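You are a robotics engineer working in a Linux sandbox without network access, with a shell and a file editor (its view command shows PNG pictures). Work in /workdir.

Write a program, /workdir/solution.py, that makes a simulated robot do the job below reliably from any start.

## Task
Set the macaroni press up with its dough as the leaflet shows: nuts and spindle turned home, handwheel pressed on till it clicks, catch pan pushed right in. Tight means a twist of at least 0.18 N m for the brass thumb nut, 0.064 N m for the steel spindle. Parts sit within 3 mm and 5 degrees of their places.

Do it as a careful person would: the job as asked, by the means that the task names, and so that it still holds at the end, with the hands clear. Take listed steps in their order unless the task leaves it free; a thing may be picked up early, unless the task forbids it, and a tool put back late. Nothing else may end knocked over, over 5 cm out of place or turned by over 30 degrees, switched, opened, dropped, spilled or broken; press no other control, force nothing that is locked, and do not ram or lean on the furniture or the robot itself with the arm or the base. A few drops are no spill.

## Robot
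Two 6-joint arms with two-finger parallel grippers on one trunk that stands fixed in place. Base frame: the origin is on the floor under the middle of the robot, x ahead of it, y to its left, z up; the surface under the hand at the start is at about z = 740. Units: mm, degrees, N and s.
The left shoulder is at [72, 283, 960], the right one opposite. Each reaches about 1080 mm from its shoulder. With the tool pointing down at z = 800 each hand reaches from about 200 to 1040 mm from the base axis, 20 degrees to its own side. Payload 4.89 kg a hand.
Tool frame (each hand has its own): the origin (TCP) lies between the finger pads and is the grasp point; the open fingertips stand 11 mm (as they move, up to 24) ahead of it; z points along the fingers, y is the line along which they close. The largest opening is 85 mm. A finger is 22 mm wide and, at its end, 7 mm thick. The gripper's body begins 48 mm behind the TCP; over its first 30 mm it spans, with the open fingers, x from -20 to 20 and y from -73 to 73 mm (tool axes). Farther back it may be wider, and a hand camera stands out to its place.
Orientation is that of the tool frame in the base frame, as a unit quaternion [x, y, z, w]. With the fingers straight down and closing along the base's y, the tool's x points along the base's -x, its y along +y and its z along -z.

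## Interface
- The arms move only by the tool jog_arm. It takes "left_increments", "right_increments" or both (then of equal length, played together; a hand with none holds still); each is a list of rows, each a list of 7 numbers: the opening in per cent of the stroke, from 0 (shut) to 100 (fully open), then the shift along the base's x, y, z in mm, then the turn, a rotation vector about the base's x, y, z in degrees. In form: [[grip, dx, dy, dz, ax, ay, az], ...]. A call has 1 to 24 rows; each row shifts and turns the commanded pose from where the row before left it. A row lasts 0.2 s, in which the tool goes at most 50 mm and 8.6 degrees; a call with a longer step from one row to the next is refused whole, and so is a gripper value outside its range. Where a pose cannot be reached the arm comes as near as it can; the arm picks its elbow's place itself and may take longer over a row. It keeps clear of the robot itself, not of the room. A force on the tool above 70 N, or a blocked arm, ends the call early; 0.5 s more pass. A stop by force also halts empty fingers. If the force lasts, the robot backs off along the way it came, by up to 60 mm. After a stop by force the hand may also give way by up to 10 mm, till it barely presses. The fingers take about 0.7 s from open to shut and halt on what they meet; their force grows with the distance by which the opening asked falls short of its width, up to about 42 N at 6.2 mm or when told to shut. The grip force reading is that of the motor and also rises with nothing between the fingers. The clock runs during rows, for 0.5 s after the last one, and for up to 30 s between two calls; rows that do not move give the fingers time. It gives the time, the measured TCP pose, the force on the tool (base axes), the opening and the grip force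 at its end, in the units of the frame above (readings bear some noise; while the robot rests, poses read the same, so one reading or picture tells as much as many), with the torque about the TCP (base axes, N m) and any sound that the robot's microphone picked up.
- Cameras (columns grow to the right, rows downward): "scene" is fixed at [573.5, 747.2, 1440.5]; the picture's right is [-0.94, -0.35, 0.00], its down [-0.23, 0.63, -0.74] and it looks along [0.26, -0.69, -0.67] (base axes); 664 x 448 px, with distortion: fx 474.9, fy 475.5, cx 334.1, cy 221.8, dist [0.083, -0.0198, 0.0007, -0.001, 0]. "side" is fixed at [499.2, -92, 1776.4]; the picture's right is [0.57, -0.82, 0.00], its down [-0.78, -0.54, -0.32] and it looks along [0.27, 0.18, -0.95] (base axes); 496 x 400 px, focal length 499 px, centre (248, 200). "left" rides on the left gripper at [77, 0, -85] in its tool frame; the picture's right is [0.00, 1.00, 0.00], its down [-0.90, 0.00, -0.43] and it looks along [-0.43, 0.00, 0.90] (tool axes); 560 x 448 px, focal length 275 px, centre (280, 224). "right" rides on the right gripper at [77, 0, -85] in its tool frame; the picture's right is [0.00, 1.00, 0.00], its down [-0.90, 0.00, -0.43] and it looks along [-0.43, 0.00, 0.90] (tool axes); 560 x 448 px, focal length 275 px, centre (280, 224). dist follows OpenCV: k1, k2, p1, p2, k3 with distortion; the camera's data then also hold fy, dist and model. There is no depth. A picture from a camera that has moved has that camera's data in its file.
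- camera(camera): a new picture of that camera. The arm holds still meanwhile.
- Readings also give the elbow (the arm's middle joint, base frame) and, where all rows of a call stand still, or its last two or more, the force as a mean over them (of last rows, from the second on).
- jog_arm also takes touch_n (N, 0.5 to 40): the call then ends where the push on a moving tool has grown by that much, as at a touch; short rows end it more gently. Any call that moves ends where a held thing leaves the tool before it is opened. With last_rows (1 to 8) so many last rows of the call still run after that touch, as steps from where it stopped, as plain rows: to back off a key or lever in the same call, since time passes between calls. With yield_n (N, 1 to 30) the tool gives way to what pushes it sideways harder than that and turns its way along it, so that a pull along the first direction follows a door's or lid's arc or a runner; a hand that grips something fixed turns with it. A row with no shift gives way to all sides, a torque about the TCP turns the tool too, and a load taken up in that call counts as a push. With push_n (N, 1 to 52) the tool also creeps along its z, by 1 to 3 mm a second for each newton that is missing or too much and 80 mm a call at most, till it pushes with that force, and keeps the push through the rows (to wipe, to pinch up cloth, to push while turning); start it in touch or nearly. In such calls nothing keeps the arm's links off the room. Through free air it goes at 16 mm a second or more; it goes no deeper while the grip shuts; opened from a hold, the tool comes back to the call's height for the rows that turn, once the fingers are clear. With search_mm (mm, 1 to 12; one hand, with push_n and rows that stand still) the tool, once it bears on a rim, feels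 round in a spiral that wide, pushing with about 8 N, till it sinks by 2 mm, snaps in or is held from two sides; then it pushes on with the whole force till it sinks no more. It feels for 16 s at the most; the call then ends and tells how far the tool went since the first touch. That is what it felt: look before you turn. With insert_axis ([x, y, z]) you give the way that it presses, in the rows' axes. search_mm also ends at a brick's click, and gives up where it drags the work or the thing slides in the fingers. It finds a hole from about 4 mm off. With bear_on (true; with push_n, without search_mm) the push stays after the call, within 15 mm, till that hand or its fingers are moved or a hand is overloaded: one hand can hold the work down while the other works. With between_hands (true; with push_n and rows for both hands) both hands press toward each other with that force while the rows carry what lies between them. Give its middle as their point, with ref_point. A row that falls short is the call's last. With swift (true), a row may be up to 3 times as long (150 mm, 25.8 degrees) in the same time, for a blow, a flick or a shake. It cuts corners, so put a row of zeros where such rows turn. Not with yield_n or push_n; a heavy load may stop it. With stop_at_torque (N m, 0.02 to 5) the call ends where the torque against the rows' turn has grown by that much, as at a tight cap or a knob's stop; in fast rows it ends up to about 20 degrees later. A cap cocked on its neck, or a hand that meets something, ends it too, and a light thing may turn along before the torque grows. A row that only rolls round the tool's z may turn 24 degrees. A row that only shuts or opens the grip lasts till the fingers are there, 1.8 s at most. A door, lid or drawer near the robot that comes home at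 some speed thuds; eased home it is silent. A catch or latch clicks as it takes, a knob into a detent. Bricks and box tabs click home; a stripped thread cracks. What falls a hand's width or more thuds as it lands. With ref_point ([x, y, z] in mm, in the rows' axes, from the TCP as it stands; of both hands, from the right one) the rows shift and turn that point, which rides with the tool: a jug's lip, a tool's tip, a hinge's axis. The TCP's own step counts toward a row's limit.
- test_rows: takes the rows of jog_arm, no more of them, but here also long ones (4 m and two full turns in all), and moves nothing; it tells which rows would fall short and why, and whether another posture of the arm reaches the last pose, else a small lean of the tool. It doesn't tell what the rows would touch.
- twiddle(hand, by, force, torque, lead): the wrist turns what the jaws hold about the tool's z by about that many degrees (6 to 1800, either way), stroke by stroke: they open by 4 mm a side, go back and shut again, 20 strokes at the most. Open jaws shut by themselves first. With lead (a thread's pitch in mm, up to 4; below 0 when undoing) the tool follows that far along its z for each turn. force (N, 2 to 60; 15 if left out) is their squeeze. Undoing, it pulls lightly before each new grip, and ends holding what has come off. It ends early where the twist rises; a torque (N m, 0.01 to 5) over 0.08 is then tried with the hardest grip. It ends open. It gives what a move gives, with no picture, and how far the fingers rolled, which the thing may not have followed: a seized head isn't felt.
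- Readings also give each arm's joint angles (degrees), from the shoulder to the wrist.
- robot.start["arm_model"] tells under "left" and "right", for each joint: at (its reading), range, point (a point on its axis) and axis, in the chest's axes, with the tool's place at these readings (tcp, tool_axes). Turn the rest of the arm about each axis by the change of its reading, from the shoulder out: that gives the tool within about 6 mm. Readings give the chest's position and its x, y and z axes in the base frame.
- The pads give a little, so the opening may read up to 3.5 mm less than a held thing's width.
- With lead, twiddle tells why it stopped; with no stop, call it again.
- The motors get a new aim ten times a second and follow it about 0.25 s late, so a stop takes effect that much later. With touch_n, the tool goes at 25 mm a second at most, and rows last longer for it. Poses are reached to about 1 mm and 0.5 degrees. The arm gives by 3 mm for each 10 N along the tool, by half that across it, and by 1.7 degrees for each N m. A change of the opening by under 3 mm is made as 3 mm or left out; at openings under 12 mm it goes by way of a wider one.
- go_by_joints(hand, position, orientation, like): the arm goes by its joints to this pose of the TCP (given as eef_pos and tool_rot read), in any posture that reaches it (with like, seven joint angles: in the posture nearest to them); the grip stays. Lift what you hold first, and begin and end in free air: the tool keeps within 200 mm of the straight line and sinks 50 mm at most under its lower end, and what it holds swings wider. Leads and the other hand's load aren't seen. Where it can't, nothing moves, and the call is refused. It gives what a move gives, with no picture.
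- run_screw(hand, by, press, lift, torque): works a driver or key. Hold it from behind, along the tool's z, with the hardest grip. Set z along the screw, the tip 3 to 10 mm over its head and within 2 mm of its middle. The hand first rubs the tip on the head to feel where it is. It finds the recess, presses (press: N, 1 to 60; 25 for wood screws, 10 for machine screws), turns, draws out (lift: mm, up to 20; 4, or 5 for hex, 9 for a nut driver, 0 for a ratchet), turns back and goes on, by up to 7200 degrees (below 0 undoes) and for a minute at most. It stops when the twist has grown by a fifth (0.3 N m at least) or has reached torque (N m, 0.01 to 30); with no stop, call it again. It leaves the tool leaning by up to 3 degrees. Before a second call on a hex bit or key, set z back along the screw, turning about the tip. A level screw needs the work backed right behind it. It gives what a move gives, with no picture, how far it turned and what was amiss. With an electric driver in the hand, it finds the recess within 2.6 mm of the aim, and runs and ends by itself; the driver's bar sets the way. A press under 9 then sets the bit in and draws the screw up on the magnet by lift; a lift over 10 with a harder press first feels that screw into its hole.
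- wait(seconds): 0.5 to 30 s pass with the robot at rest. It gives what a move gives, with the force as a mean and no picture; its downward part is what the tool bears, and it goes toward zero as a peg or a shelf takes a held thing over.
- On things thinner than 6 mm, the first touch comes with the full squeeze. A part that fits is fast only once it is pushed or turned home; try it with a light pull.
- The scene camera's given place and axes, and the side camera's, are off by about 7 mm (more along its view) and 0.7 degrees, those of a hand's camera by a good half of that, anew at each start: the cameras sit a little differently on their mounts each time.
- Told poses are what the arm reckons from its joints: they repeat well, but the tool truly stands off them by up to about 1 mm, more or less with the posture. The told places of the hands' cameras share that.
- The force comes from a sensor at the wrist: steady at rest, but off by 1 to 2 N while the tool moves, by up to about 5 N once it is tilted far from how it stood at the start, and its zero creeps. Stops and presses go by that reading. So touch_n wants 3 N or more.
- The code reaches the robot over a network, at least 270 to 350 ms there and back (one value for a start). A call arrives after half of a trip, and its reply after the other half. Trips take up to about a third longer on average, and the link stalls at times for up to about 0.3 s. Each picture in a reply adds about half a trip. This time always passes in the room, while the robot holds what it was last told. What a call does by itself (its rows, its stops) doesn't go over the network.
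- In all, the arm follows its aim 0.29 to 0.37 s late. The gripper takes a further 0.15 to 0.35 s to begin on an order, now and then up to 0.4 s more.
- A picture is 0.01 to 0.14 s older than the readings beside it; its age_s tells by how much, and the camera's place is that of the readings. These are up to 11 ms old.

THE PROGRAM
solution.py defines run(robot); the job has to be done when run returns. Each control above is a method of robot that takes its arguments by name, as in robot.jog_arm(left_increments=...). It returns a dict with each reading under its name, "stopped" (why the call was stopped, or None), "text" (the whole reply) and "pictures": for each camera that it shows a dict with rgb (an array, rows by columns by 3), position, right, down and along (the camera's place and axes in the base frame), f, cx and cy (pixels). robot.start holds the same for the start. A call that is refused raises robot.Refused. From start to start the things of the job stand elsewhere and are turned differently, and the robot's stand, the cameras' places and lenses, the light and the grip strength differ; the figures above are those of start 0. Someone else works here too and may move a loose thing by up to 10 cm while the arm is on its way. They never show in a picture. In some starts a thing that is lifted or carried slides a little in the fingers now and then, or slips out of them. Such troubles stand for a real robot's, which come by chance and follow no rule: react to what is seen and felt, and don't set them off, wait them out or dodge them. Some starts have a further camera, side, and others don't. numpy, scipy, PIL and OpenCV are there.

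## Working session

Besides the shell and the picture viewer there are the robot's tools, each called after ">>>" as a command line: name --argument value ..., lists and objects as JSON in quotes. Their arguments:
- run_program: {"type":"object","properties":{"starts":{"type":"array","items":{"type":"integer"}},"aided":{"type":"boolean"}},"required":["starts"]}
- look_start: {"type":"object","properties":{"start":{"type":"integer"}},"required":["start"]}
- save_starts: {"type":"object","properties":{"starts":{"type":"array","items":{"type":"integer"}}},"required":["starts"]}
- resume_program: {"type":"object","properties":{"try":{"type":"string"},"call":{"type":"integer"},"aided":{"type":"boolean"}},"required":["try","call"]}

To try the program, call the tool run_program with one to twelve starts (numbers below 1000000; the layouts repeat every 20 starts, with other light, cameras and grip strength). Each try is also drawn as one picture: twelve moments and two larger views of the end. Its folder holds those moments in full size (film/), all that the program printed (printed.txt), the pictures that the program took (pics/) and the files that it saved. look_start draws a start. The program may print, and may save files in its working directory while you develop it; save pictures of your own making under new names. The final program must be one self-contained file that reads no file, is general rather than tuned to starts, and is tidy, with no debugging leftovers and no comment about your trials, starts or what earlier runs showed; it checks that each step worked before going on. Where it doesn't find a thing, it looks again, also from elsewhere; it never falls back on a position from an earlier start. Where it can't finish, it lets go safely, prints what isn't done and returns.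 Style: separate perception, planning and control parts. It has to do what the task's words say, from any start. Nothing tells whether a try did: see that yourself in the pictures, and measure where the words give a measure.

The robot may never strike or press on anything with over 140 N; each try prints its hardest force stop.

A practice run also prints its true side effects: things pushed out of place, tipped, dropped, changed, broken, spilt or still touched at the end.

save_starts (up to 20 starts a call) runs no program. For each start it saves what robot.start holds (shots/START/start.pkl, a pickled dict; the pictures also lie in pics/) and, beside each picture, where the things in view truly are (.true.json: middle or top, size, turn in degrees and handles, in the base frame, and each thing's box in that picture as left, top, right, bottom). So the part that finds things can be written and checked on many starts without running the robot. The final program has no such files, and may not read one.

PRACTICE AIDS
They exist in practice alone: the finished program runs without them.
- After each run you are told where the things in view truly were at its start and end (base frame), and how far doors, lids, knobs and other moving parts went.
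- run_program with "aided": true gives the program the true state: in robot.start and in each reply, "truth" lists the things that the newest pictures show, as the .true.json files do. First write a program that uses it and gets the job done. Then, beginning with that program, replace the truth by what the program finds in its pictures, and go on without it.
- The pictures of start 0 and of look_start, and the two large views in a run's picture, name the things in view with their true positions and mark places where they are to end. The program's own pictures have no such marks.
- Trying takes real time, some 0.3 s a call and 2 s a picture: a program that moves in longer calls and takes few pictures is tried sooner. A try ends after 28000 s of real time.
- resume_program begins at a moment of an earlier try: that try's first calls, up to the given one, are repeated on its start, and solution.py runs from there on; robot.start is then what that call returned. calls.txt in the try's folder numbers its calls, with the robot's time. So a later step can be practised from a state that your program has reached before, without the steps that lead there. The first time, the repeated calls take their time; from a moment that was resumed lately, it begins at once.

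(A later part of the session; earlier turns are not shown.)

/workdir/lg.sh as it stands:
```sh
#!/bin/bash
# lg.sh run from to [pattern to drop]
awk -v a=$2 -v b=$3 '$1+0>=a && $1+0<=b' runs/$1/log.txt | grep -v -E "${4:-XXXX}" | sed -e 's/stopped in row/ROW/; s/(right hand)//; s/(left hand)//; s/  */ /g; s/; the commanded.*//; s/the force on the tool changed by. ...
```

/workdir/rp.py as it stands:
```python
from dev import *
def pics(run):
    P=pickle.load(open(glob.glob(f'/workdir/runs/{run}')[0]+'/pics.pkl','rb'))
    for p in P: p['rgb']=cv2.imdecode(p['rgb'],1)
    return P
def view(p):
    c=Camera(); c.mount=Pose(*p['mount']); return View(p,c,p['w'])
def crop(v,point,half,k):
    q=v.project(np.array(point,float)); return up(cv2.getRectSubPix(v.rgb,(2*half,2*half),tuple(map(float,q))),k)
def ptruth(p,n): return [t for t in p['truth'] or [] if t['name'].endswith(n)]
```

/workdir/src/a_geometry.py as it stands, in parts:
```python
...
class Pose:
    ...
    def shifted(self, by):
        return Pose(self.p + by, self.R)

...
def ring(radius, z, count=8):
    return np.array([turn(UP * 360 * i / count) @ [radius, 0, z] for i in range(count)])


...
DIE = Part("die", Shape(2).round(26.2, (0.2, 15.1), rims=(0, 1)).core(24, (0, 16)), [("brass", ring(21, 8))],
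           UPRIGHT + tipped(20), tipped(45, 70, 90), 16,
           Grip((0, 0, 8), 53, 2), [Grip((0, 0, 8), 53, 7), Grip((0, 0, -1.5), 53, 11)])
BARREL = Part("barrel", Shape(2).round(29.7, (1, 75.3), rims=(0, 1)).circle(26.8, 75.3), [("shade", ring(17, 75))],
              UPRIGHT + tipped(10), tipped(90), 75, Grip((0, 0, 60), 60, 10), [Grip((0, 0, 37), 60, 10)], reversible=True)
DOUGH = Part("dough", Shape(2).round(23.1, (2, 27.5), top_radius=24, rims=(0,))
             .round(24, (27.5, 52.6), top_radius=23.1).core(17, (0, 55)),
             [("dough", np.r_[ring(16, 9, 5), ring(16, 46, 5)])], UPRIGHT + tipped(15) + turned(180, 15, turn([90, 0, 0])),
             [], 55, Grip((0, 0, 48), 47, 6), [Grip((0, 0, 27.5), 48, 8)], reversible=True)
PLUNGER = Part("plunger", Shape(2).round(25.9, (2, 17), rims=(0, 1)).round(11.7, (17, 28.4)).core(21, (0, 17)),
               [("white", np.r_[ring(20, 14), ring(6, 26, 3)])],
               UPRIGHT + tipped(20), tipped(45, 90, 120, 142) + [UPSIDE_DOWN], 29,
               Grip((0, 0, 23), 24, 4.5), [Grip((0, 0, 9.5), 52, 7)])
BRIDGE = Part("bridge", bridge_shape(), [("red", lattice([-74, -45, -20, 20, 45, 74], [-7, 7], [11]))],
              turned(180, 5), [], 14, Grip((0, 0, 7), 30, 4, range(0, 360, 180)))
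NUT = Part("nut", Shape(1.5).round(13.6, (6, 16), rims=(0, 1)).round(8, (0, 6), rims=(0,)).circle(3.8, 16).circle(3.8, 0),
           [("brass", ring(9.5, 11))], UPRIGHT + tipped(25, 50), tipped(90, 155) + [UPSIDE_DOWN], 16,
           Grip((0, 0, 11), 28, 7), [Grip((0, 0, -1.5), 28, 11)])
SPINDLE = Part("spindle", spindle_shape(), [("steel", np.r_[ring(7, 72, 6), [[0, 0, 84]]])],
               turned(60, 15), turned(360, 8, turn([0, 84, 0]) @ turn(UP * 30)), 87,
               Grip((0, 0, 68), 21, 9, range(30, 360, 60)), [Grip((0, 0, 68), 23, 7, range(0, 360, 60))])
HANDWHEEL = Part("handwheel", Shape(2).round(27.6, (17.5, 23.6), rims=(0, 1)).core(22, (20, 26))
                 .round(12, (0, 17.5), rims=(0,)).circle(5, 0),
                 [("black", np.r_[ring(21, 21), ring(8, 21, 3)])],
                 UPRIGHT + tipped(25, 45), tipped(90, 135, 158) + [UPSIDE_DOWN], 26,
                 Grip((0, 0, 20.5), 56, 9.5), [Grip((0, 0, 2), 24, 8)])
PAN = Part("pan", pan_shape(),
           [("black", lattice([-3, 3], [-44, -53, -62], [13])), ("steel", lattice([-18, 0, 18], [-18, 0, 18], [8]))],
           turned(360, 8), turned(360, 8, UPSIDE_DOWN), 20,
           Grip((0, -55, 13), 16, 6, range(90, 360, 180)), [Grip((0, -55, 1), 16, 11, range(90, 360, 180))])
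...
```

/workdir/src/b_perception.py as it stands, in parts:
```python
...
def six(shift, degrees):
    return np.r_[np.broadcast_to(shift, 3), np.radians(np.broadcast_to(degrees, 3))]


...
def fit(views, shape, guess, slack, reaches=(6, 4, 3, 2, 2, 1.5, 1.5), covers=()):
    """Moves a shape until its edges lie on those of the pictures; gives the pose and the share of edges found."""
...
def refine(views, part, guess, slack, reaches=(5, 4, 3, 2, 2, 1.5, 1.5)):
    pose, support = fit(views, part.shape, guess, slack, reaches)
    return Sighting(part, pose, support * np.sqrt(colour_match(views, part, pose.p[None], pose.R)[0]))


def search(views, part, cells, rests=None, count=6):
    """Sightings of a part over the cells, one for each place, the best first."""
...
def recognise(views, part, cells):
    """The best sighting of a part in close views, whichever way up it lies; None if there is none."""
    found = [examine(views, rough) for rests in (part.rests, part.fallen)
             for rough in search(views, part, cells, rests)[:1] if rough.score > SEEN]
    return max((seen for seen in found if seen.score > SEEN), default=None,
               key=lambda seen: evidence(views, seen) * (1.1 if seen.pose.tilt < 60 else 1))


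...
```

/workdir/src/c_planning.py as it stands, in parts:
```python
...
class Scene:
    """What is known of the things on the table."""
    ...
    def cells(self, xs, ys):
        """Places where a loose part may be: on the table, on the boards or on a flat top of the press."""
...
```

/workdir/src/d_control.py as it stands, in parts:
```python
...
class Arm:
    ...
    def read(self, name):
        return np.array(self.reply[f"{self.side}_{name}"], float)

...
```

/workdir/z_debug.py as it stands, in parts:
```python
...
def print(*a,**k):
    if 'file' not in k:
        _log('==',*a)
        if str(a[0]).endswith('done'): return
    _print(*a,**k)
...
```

```bash
cd /workdir && grep -h " held " runs/013_*/log.txt runs/014_*/log.txt | grep -v "\[0. 0. 0. 0. 0. 0.\]" | sed 's/  */ /g' | cut -c1-150; grep -h " held " runs/013_*/log.txt runs/014_*/log.txt | grep "\[0. 0. 0. 0. 0. 0.\]" | awk '{n[$3]++; s[$3]=s[$3]" "$4} END{for(k in n) print k,s[k]}' | cut -c1-220
cat > t43.py <<'EOF'
from rp import *
import re,sys
from collections import defaultdict
S=defaultdict(list)
PARTS={p.name:p for p in (DIE,BARREL,DOUGH,PLUNGER,BRIDGE,NUT,SPINDLE,HANDWHEEL,PAN)}
for d in glob.glob('runs/014_*'):
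    P=pics(d[5:]); L=open(d+'/log.txt').read().split('\n'); state=0
    for i,l in enumerate(L):
        m=re.search(r'look #(\d+)',l)
        if ' grasp ' in l: state=1
        elif m and state==1:
            state=0; k=int(m[1]); ex=[x for x in L[:i] if 'examine' in x][-1]; part=PARTS[ex.split()[2]]
            vs=[view(P[k-2]),view(P[k-1])]; v=view(P[k]); sc=Scene(); sc.stand=Pose(*P[k]['stand'])
            xy=[float(x) for x in re.search(r'\[(.*?)\]',ex)[1].split()][:2]
            seen=recognise(vs,part,sc.cells(*(c+np.arange(-50,50,2.5) for c in xy)))
            if not seen: continue
            f=lambda pose:(fit([v],part.shape,pose,six(1.5,2),(4,3,2,1.5))[1],refine([v],part,pose,six(1.5,2),(4,3,2,1.5)).score)
            neg=[f(seen.pose.shifted(o)) for r in (9,20,45) for o in ring(r,0,6)]
            S[part.name].append((*f(seen.pose),*np.max(neg,0)))
for k,v in S.items():
    v=np.array(v); print(k,len(v),'pos support',np.sort(v[:,0])[:4],'score',np.sort(v[:,1])[:4],'neg support',np.sort(v[:,2])[-3:],'score',np.sort(v[:,3])[-3:])
EOF
python t43.py
```

```text
 209.9 held dough 0.46 [-6.05 0.2 4.4 0.05 -3.33 -0. ] at [629.6 13.5 970.6] [([624.0, 14.0, 976.0], -20.0, 0)]
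 265.9 held plunger 0.83 [ 0.89 -0.17 1.78 -0. 2.11 0. ] at [624.9 13.4 959.6] [([624.0, 14.0, 959.0], 10.0, 0)]
 328.1 held bridge 0.81 [-0.27 0.37 6.26 0.08 -0.54 0.26] at [625.1 14.1 947.2] [([624.0, 15.0, 946.0], -169.0, 0)]
 939.1 jog r n20 p[ 688.6 -117.7 924.7] roll-0 w2.0/0 ff1.5 F[-0.7 0.9 0.2] Mz-0.01 stopped in row 5 (right hand): the held thing left the tool; the c
 939.1 == handwheel: stopped in row 5 (right hand): the held thing left the tool; the commanded pose is now the measured one
1016.4 held handwheel 0.38 [ 3.02 0.11 -0.85 0.08 6.55 -0. ] at [791.8 -60.3 783.7] [([792.0, -59.0, 808.0], -143.0, 179)]
1092.8 held handwheel 0.33 [ 2.94 0.37 0.9 0.24 9.55 -0.02] at [793.2 -64.6 780.9] [([793.0, -64.0, 809.0], -102.0, 179)]
1170.2 held handwheel 0.36 [ 3.3 0.11 1.89 0.06 11.29 -0.01] at [793.8 -54.9 780. ] [([794.0, -54.0, 810.0], -106.0, 179)]
1242.2 held handwheel 0.38 [ 2.72 0.05 1.42 0.04 10.86 -0.01] at [793.6 -59.6 780.5] [([793.0, -59.0, 811.0], -120.0, 179)]
 240.5 held plunger 0.86 [ 0.99 0.13 -0.72 -0.02 2.37 0. ] at [722.1 14.6 962.4] t2 [(722, 14, 962, 106, 1)]
 653.9 held spindle 0.61 [11.64 0.06 1.42 -0.2 10.16 0.07] at [724.9 12.4 988.4] t10 [(720, 14, 990, 68, 1)]
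 212.8 jog l n2 p[596.8 -1.1 907.2] roll-4 w38.4/40 ff1.1 F[0.4 0.4 1.9] Mz0.0 stopped in row 1 (left hand): the held thing left the tool; the command
 180.8 jog l n1 p[648.9 176.5 812.9] roll5 w40.5/40 ff1.2 F[0.7 0. 0.5] Mz0.0 stopped in row 1 (left hand): the held thing left the tool; the commande
 180.8 == dough: stopped in row 1 (left hand): the held thing left the tool; the commanded pose is now the measured one
 289.9 jog l n1 p[650.9 181.8 812.6] roll5 w40.5/40 ff0.3 F[ 0.4 -0.7 0.9] Mz0.0 stopped in row 1 (left hand): the held thing left the tool; the comma
 289.9 == dough: stopped in row 1 (left hand): the held thing left the tool; the commanded pose is now the measured one
 195.4 held dough 0.74 [-1.34 -0.91 0.39 -0.15 -1.8 0.14] at [586.2 425.7 798.4] t1 [(586, 427, 797, 99, 179)]
 815.7 held handwheel 0.72 [-0.1 0.17 -0.75 0.08 -2.85 0. ] at [ 670.1 42.7 1016.7] t3 [(672, 43, 1015, -164, 1)]
 877.1 held pan 0.76 [-0.17 -0. -1.76 -0. -1.92 0. ] at [587.9 52.4 885.9] t1 [(571, 55, 883, -97, 1)]
 158.7 held pan 0.78 [ 1.05 0.08 -0.96 -0.17 0.9 0.08] at [643.3 445.6 781.1] t1 [(662, 445, 779, 90, 0)]
 287.7 held pan 0.81 [ 0.09 0.1 -2.11 -0.01 0.34 0.2 ] at [705.2 471.9 782.1] t0 [(722, 480, 781, 120, 0)]
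 330.2 held pan 0.80 [ 0.47 0.03 -1.51 0.06 0.63 0.21] at [704.6 471. 781.3] t0 [(721, 479, 780, 120, 0)]
 231.2 held dough 0.73 [-1.94 1.05 0.18 0.11 -2.33 -0.1 ] at [495.4 474. 798.3] t2 [(497, 473, 797, 70, 1)]
 323.7 held plunger 0.84 [ 0.99 -0.08 -1.14 0. 2.21 0. ] at [658.8 26.1 962.2] t2 [(660, 25, 962, -135, 0)]
 930.3 held handwheel 0.73 [ 1.75 0.02 -2.57 0.02 -0.1 0. ] at [ 659.1 24.6 1019.2] t1 [(660, 25, 1016, 130, 1)]
 940.8 jog r n3 {'push_n': 10, 'search_mm': 4, 'insert_axis': [0, 0, -1]} p[ 660.7 24.9 1016.4] roll-4 w55.1/0 ff32.8 F[-0.4 -0.4 2.1] Mz-0.03 stopped
 952.3 jog r n3 {'push_n': 10, 'search_mm': 4, 'insert_axis': [0, 0, -1]} p[ 660.5 24.4 1015.9] roll-4 w55.1/0 ff33.3 F[-1. -0.3 1. ] Mz-0.02 stopped 
1003.4 held pan 0.66 [ 0.04 0. -0.73 0. -1.9 -0. ] at [578.5 25.8 886.4] t2 [(562, 25, 885, -90, 0)]
 191.5 jog r n1 p[612.3 214.6 812.5] roll-5 w40.5/40 ff0.5 F[ 0. 0.2 -0.6] Mz0.01 stopped in row 1 (right hand): the held thing left the tool; the com
 191.5 == dough: stopped in row 1 (right hand): the held thing left the tool; the commanded pose is now the measured one
 217.9 jog r n1 p[611.9 218. 812.6] roll10 w40.5/40 ff0.1 F[-0.7 0.1 0.5] Mz0.01 stopped in row 1 (right hand): the held thing left the tool; the comm
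 217.9 == dough: stopped in row 1 (right hand): the held thing left the tool; the commanded pose is now the measured one
pan  0.78 0.72
spindle  0.66 0.69 0.59 0.60 0.59 0.59 0.60
barrel  0.85 0.84 0.78 0.80 0.83 0.82 0.83 0.77 0.85 0.83 0.77 0.79 0.87 0.84 0.88 0.85
nut  0.81 0.77 0.71 0.73 0.72 0.73 0.75 0.77 0.79 0.78 0.76 0.75 0.81 0.80 0.80 0.77 0.79 0.79 0.81
dough  0.49 0.69 0.69 0.72 0.74 0.56 0.66 0.71 0.68 0.62 0.67 0.69 0.60
die  0.81 0.85 0.81 0.83 0.85 0.83 0.83 0.81 0.85 0.79 0.87 0.79 0.84 0.82 0.80 0.86 0.88 0.85
handwheel  0.71 0.60 0.59 0.65 0.68 0.71
plunger  0.83 0.87 0.76 0.73 0.84 0.67 0.71
bridge  0.69 0.73 0.77 0.75 0.78 0.80 0.79 0.78Traceback (most recent call last):
  File "/workdir/t43.py", line 12, in <module>
    state=0; k=int(m[1]); ex=[x for x in L[:i] if 'examine' in x][-1]; part=PARTS[ex.split()[2]]
                             ~~~~~~~~~~~~~~~~~~~~~~~~~~~~~~~~~~~~^^^^
IndexError: list index out of range
```

```bash
cd /workdir && sed -i "s/if ' grasp ' in l: state=1/if ' grasp ' in l and any('examine' in x for x in L[i-3:i]): state=1/" t43.py && python t43.py; W=250 ./lg.sh 014_start49 920 975 | cut -c1-250
```

```text
die 8 pos support [0.65 0.75 0.77 0.79] score [0.65 0.7  0.71 0.72] neg support [0.39 0.39 0.39] score [0.39 0.39 0.39]
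barrel 7 pos support [0.7  0.73 0.74 0.76] score [0.65 0.7  0.72 0.74] neg support [0.3  0.32 0.33] score [0.29 0.3  0.32]
dough 17 pos support [0.5  0.51 0.51 0.51] score [0.47 0.48 0.49 0.5 ] neg support [0.3  0.34 0.36] score [0.29 0.29 0.34]
plunger 4 pos support [0.91 0.92 0.92 0.93] score [0.8  0.86 0.91 0.92] neg support [0.27 0.33 0.34] score [0.27 0.3  0.32]
bridge 4 pos support [0.87 0.89 0.89 0.9 ] score [0.85 0.87 0.89 0.9 ] neg support [0.36 0.6  0.62] score [0.32 0.59 0.59]
nut 9 pos support [0.75 0.77 0.78 0.79] score [0.75 0.77 0.78 0.79] neg support [0.31 0.32 0.36] score [0.2  0.2  0.22]
spindle 3 pos support [0.62 0.66 0.7 ] score [0.59 0.64 0.67] neg support [0.39 0.45 0.5 ] score [0.31 0.35 0.38]
handwheel 3 pos support [0.75 0.84 0.9 ] score [0.72 0.84 0.9 ] neg support [0.26 0.34 0.39] score [0.26 0.33 0.39]
pan 12 pos support [0.28 0.65 0.66 0.72] score [0.2  0.2  0.21 0.21] neg support [0.55 0.58 0.59] score [0.44 0.48 0.48]
 920.1 jog r n2 p[794.3 -78.6 772.2] roll0 w76.2/76 ff0.1 F[ 0.3 -0.4 0.2] Mz0.0 
 922.5 jog r n1 p[794.3 -78.5 772.4] roll0 w55.1/0 ff33.8 F[-0.2 -0.5 2.7] Mz0.0 
 924.8 jog r n6 p[794.2 -78.8 796.6] roll0 w55.1/0 ff33.6 F[ 0. -0.2 -1.4] Mz-0.04 
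 924.8 plan_seating 0.00 [ 0. 0. 244.] y105 t0.0
 930.3 jog r n21 p[ 660.1 25. 1035.2] roll-4 w55.1/0 ff33.3 F[-0.2 -0.4 -0.2] Mz-0.02 
 930.3 look #76 r [ 0.1 0.4 -0.1]
 930.3 held handwheel 0.73 [ 1.75 0.02 -2.57 0.02 -0.1 0. ] at [ 659.1 24.6 1019.2] t1 [(660, 25, 1016, 130, 1)]
 930.3 stand [661.2 24.8 740.5] y-90 t0.1 0.76
 932.9 jog r n4 p[ 662.4 26.7 1030. ] roll-4 w55.1/0 ff33.2 F[-0.4 -0.5 -0.6] Mz-0.02 
 935.0 jog r n9 {'touch_n': 5} p[ 662.9 25.5 1025.4] roll-4 w55.1/0 ff33.1 F[ 0. -0.4 1. ] Mz-0.03 ROW 6 : TOUCH
 940.8 jog r n3 {'push_n': 10, 'search_mm': 4, 'insert_axis': [0, 0, -1]} p[ 660.7 24.9 1016.4] roll-4 w55.1/0 ff32.8 F[-0.4 -0.4 2.1] Mz-0.03 ROW 3 : it sank and bears again, or is held from two sides
 940.8 lowered handwheel [-1.5 -1. 3. ] [(660, 25, 997, 130, 1)]
 940.8 plan_seating 0.00 [ 0. 0. 244.] y105 t0.0
 943.0 jog r n5 p[ 662.4 26.2 1031.8] roll-4 w55.1/0 ff33.4 F[-0.1 -0.5 -0.6] Mz-0.06 
 943.0 look #77 r [-0.1 0.1 -0.2]
 943.0 held handwheel 0.71 [0. 0. 0. 0. 0. 0.] at [ 661. 25.4 1015.7] t1 [(662, 26, 1012, 130, 1)]
 943.0 stand [661.1 24.7 740.5] y-90 t0.1 0.76
 945.4 jog r n3 p[ 662.5 25.9 1030.5] roll-4 w55.1/0 ff33.8 F[-0.1 -0.3 -0.9] Mz-0.04 
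 947.5 jog r n10 {'touch_n': 5} p[ 661.9 25.8 1024.7] roll-4 w55.1/0 ff33.2 F[-1. -0.6 -0.2] Mz-0.02 ROW 6 : TOUCH
 952.3 jog r n3 {'push_n': 10, 'search_mm': 4, 'insert_axis': [0, 0, -1]} p[ 660.5 24.4 1015.9] roll-4 w55.1/0 ff33.3 F[-1. -0.3 1. ] Mz-0.02 ROW 3 : it sank and bears again, or is held from two sides
 952.3 lowered handwheel [-1.7 -1.5 2.5] [(660, 24, 997, 130, 0)]
 954.6 jog r n6 {'push_n': 18} p[ 660.4 24.5 1015.6] roll-4 w55.1/0 ff32.9 F[-1.9 -1.3 16.9] Mz-0.03 
 956.9 jog r n6 {'push_n': 27} p[ 660. 24.4 1014.6] roll-4 w55.1/0 ff33.2 F[-5.5 -4.4 26.9] Mz-0.02 snap
 959.5 jog r n1 p[ 659.9 24.3 1014.6] roll-4 w70.0/70 ff0.0 F[-0.1 -0.2 0.1] Mz-0.03 
 961.9 jog r n6 p[ 660.5 24.8 1025.3] roll-4 w70.0/70 ff0.1 F[ 0.3 -0.6 -0.5] Mz-0.04 
 964.0 jog r n5 p[ 660.5 24.8 1053.6] roll-4 w84.7/85 ff0.0 F[-0.3 -0.1 0. ] Mz-0.03 
 964.0 look #78 r [-0.1 0. -0. ]
 964.0 stand [660.6 25. 740.4] y-90 t0.1 0.79
 964.0 seat check handwheel True [(660, 24, 995, 130, 0)]
 964.0 == handwheel: done
 969.2 jog r n17 p[ 429.9 -420.5 1040. ] roll-22 w84.7/85 ff0.0 F[ 0. -0.4 0.1] Mz-0.02 
 973.9 jog l n18 p[721.3 328.4 892.8] roll44 w85.3/85 ff0.1 F[ 0.4 0.1 -0.1] Mz-0.01 
 973.9 look #79 l [0.4 0.5 0.1]
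```

```bash
cd /workdir && grep -h -B2 "'push_n': 5, 'stop" runs/013_*/log.txt runs/014_*/log.txt | grep -v "^--" | sed 's/  */ /g; s/stopped in row.*//' | cut -c1-150 | grep -v lowered | awk '{printf "%s", $0; if (NR%2==0) print ""; else printf " || "}' | sed -E "s/\{[^}]*\}//g; s/w[0-9.]+\/0 ff[0-9.]+//g" | cut -c1-200; W=150 ./lg.sh 014_start44 690 790 | tail -32
```

```text
 390.3 jog r n11  p[562.1 -0.6 963.5] roll-104  F[-0.3 1.1 0.5] Mz0.02  ||  398.2 jog r n30  p[562.2 -1.1 962.8] roll128  F[-1.1 1.2 3.4] Mz0.04 
 599.0 jog r n11  p[687.4 25.4 957.9] roll-106  F[-0.7 0.2 1.8] Mz0.0  ||  607.1 jog r n31  p[687.7 25.4 956.8] roll134  F[-2.9 -0.7 3.8] Mz0.02 
 804.6 jog r n9  p[ 624.8 12.3 1004.7] roll-105  F[-0.1 1.5 1.2] Mz0.01  ||  812.7 jog r n30  p[ 625.1 12.5 1001.9] roll127  F[-0.4 1. 3.6] Mz0.02 
 347.0 jog r n9  p[732.2 -49.7 958.8] roll-109  F[ 0.2 0.6 -0.1] Mz0.02  ||  355.2 jog r n31  p[731.9 -49.5 957.7] roll130  F[-1.3 -0.6 5.4] Mz0.07 
 507.9 jog r n9  p[714. 77.5 958.5] roll-114  F[-0.5 -0.4 0.7] Mz-0.3  ||  516.1 jog r n32  p[714.2 77.1 957.7] roll133  F[-1.5 -2.7 6. ] Mz0.07 
 662.3 jog r n2 p[ 725.1 12.3 1005. ] roll-138  F[-0.9 0.1 3.9] Mz0.0  ||  672.5 jog r n35  p[ 723.7 17.6 1004.8] roll140  F[ 0.3 -0.4 4.2] Mz0.07 
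 383.0 jog r n9  p[663.2 -21.3 956.5] roll-106  F[-0.4 0.6 0. ] Mz0.0  ||  391.1 jog r n31  p[663.2 -22.7 955.7] roll134  F[ 0.8 -0.6 5.2] Mz0.03 
 542.0 jog r n9  p[678.4 105.4 956.8] roll-112  F[-0.5 0. -0.1] Mz-0.01  ||  550.1 jog r n31  p[678.4 105.1 955.8] roll128  F[-2.7 -3.1 5.8] Mz0.02 
 702.2 jog r n7  p[ 671.7 42.4 1003.4] roll-117  F[-1.4 0.3 -0.2] Mz0.03  ||  710.6 jog r n32  p[ 670.9 43.5 1000.9] roll131  F[-0.1 0.5 3.1] Mz0.0 
 434.6 jog r n9  p[660.9 -38.3 957.9] roll-114  F[ 0.3 -0.3 0.9] Mz0.02  ||  443.2 jog r n32  p[661.1 -38.6 956.8] roll134  F[ 0.6 -2.9 4.7] Mz0.02 
 600.6 jog r n9  p[660.9 89.6 958.6] roll-105  F[ 0.6 -0.2 0.6] Mz-0.04  ||  608.9 jog r n30  p[661.2 89. 957.9] roll127  F[-0.4 -1. 5.7] Mz0.02 
 775.1 jog r n7  p[ 660.6 25.1 1004.4] roll-124  F[ 1.1 -3.3 0.5] Mz-0.01  ||  784.0 jog r n33  p[ 660.8 24.6 1001.4] roll132  F[ 1.4 -2.9 4.1] Mz0.0 
 382.2 jog l n9  p[826.2 48.6 957.5] roll-105  F[-0.5 -0.4 0.7] Mz-0.02  ||  389.9 jog l n30  p[826.2 49.1 956.8] roll127  F[-0.2 -0.5 5.7] Mz0.02 
 535.1 jog r n9  p[699.9 20.7 958.1] roll-108  F[ 0.5 -0.2 0.8] Mz0.02  ||  543.1 jog r n31  p[699.8 20.5 956.9] roll132  F[3.3 2.3 5.5] Mz0.03 
 753.5 jog r n1 p[671.1 41.9 990.5] roll135 w35.6/35 ff0.1 F[-0.6 0.4 0.2] Mz-0.01 
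 757.9 jog r n17 p[671.8 42. 990. ] roll-165 w35.6/35 ff0.2 F[-0.5 0. -0.5] Mz0.0 
 759.4 jog r n1 p[671.6 42.8 990.1] roll-165 w20.8/0 ff38.0 F[-0.5 1.3 -0.1] Mz-0.01 
 764.2 jog r n50 {'stop_at_torque': 0.07} p[671.4 42.1 989.1] roll-76 w20.8/0 ff38.0 F[-1.4 0.2 -0.1] Mz-0.08 ROW 16 : TORQUE
 764.2 screw height -0.2 twist -0.08 [(672, 43, 950, -107, 0)]
 765.8 jog r n3 p[671.3 42.1 989. ] roll-75 w20.8/0 ff37.7 F[-0.8 0.9 -0.2] Mz0.02 
 765.8 screw height -0.2 twist 0.02 [(672, 43, 950, -108, 0)]
 767.3 jog r n3 p[671.3 42. 989. ] roll-73 w20.8/0 ff38.3 F[-1.1 0.5 0.3] Mz0.05 
 767.3 screw height -0.2 twist 0.05 [(672, 43, 950, -110, 0)]
 768.9 jog r n3 p[671.2 42. 989. ] roll-71 w20.8/0 ff37.5 F[-0.4 0. -0.4] Mz0.05 
 768.9 screw height -0.2 twist 0.05 [(672, 43, 950, -112, 0)]
 770.4 jog r n3 p[671.2 42. 989. ] roll-69 w20.8/0 ff37.7 F[-0.9 0.1 -0.4] Mz0.08 
 770.4 screw height -0.3 twist 0.08 [(672, 43, 950, -114, 0)]
 771.9 jog r n3 p[671.3 42. 989. ] roll-67 w20.8/0 ff38.0 F[-1.3 0.4 -0.1] Mz0.08 
 771.9 screw height -0.3 twist 0.08 [(672, 43, 950, -116, 0)]
 773.5 jog r n3 p[671.2 42. 988.9] roll-65 w20.8/0 ff37.7 F[-1.8 -0.1 -0.2] Mz0.09 
 773.5 screw height -0.3 twist 0.09 [(672, 43, 950, -118, 0)]
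 775.0 jog r n3 p[671.2 42. 988.9] roll-63 w20.8/0 ff37.7 F[-2.1 0.2 -0.3] Mz0.09 
 775.0 screw height -0.3 twist 0.09 [(672, 43, 950, -120, 0)]
 776.6 jog r n3 p[671.2 42. 988.9] roll-61 w20.8/0 ff37.6 F[-1.1 0. 0.2] Mz0.09 
 776.6 screw height -0.3 twist 0.09 [(672, 43, 950, -122, 0)]
 778.1 jog r n3 p[671.2 42. 988.9] roll-59 w20.8/0 ff37.8 F[-2.9 -0.6 0.4] Mz0.07 
 778.1 screw height -0.4 twist 0.07 [(672, 43, 950, -124, 0)]
 779.7 jog r n3 p[671.1 42. 988.8] roll-57 w20.8/0 ff38.0 F[-1.9 -0.2 0. ] Mz0.1 
 779.7 screw height -0.4 twist 0.10 [(672, 43, 950, -126, 0)]
 781.2 jog r n1 p[671.4 42. 989. ] roll-57 w35.6/35 ff0.1 F[-0.7 0.3 -0.1] Mz0.0 
 783.4 jog r n6 p[ 672. 41.7 1014.3] roll-57 w35.6/35 ff0.1 F[-1.2 0.5 -0.1] Mz-0.03 
 785.4 jog r n5 p[ 670.8 42.1 1037.8] roll-56 w85.2/85 ff0.0 F[-0.6 0.1 -0.8] Mz-0.02 
 785.4 look #64 r [-0.3 0.5 0.3]
 785.4 stand [670.6 43. 739.8] y-97 t0.1 0.70
 785.4 seat check spindle True [(672, 43, 950, -126, 0)]
 785.4 == spindle: done
```

```bash
cd /workdir && for r in 013_start13 014_start40 014_start44 014_start49 014_start58; do echo $r; grep "screw height" runs/$r/log.txt | awk '{h=$4; t=$6; if (h<1.2) printf "%s ", t; else if (p<1.2) printf "\n"; p=h} END{print ""}' | grep -v '^$' | cut -c1-200; done; grep -il "crack" runs/*/log.txt runs/*/printed.txt | head; ls runs/014_start44; grep -v "^ *$" runs/014_start44/printed.txt | head -5
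```

```text
013_start13
0.04 0.03 0.00 0.00 -0.04 0.02 0.03 0.02 0.03 0.05 0.15 0.20 -0.09 0.40 
0.01 -0.01 -0.02 0.00 -0.01 0.00 0.03 0.03 0.10 0.10 0.16 -0.39 0.36 
-0.09 0.07 0.07 0.11 0.11 0.09 0.59 
014_start40
0.02 -0.12 0.08 0.11 0.17 0.20 0.35 
0.01 0.07 0.30 
014_start44
0.04 0.03 -0.09 0.04 0.06 0.20 0.31 
0.00 -0.14 0.18 0.19 0.22 0.38 
0.03 -0.08 0.02 0.05 0.05 0.08 0.08 0.09 0.09 0.09 0.07 0.10 
014_start49
0.06 -0.18 0.19 0.27 
0.00 -0.08 0.01 0.05 0.02 0.04 0.10 0.11 0.12 0.20 0.25 0.45 
0.01 -0.08 0.07 0.07 0.09 0.09 0.11 
014_start58
0.03 -0.15 0.10 0.20 0.29 
0.04 -0.06 0.18 0.23 0.36 
calls.txt
film
film.png
log.txt
pics
pics.pkl
printed.txt
solution.py
pan pushed in: it is not on the stand
pan pushed in: it is not on the stand
pan pushed in: it is not on the stand
pan pushed in: it is not on the stand
pan pushed in: it is not on the stand
```

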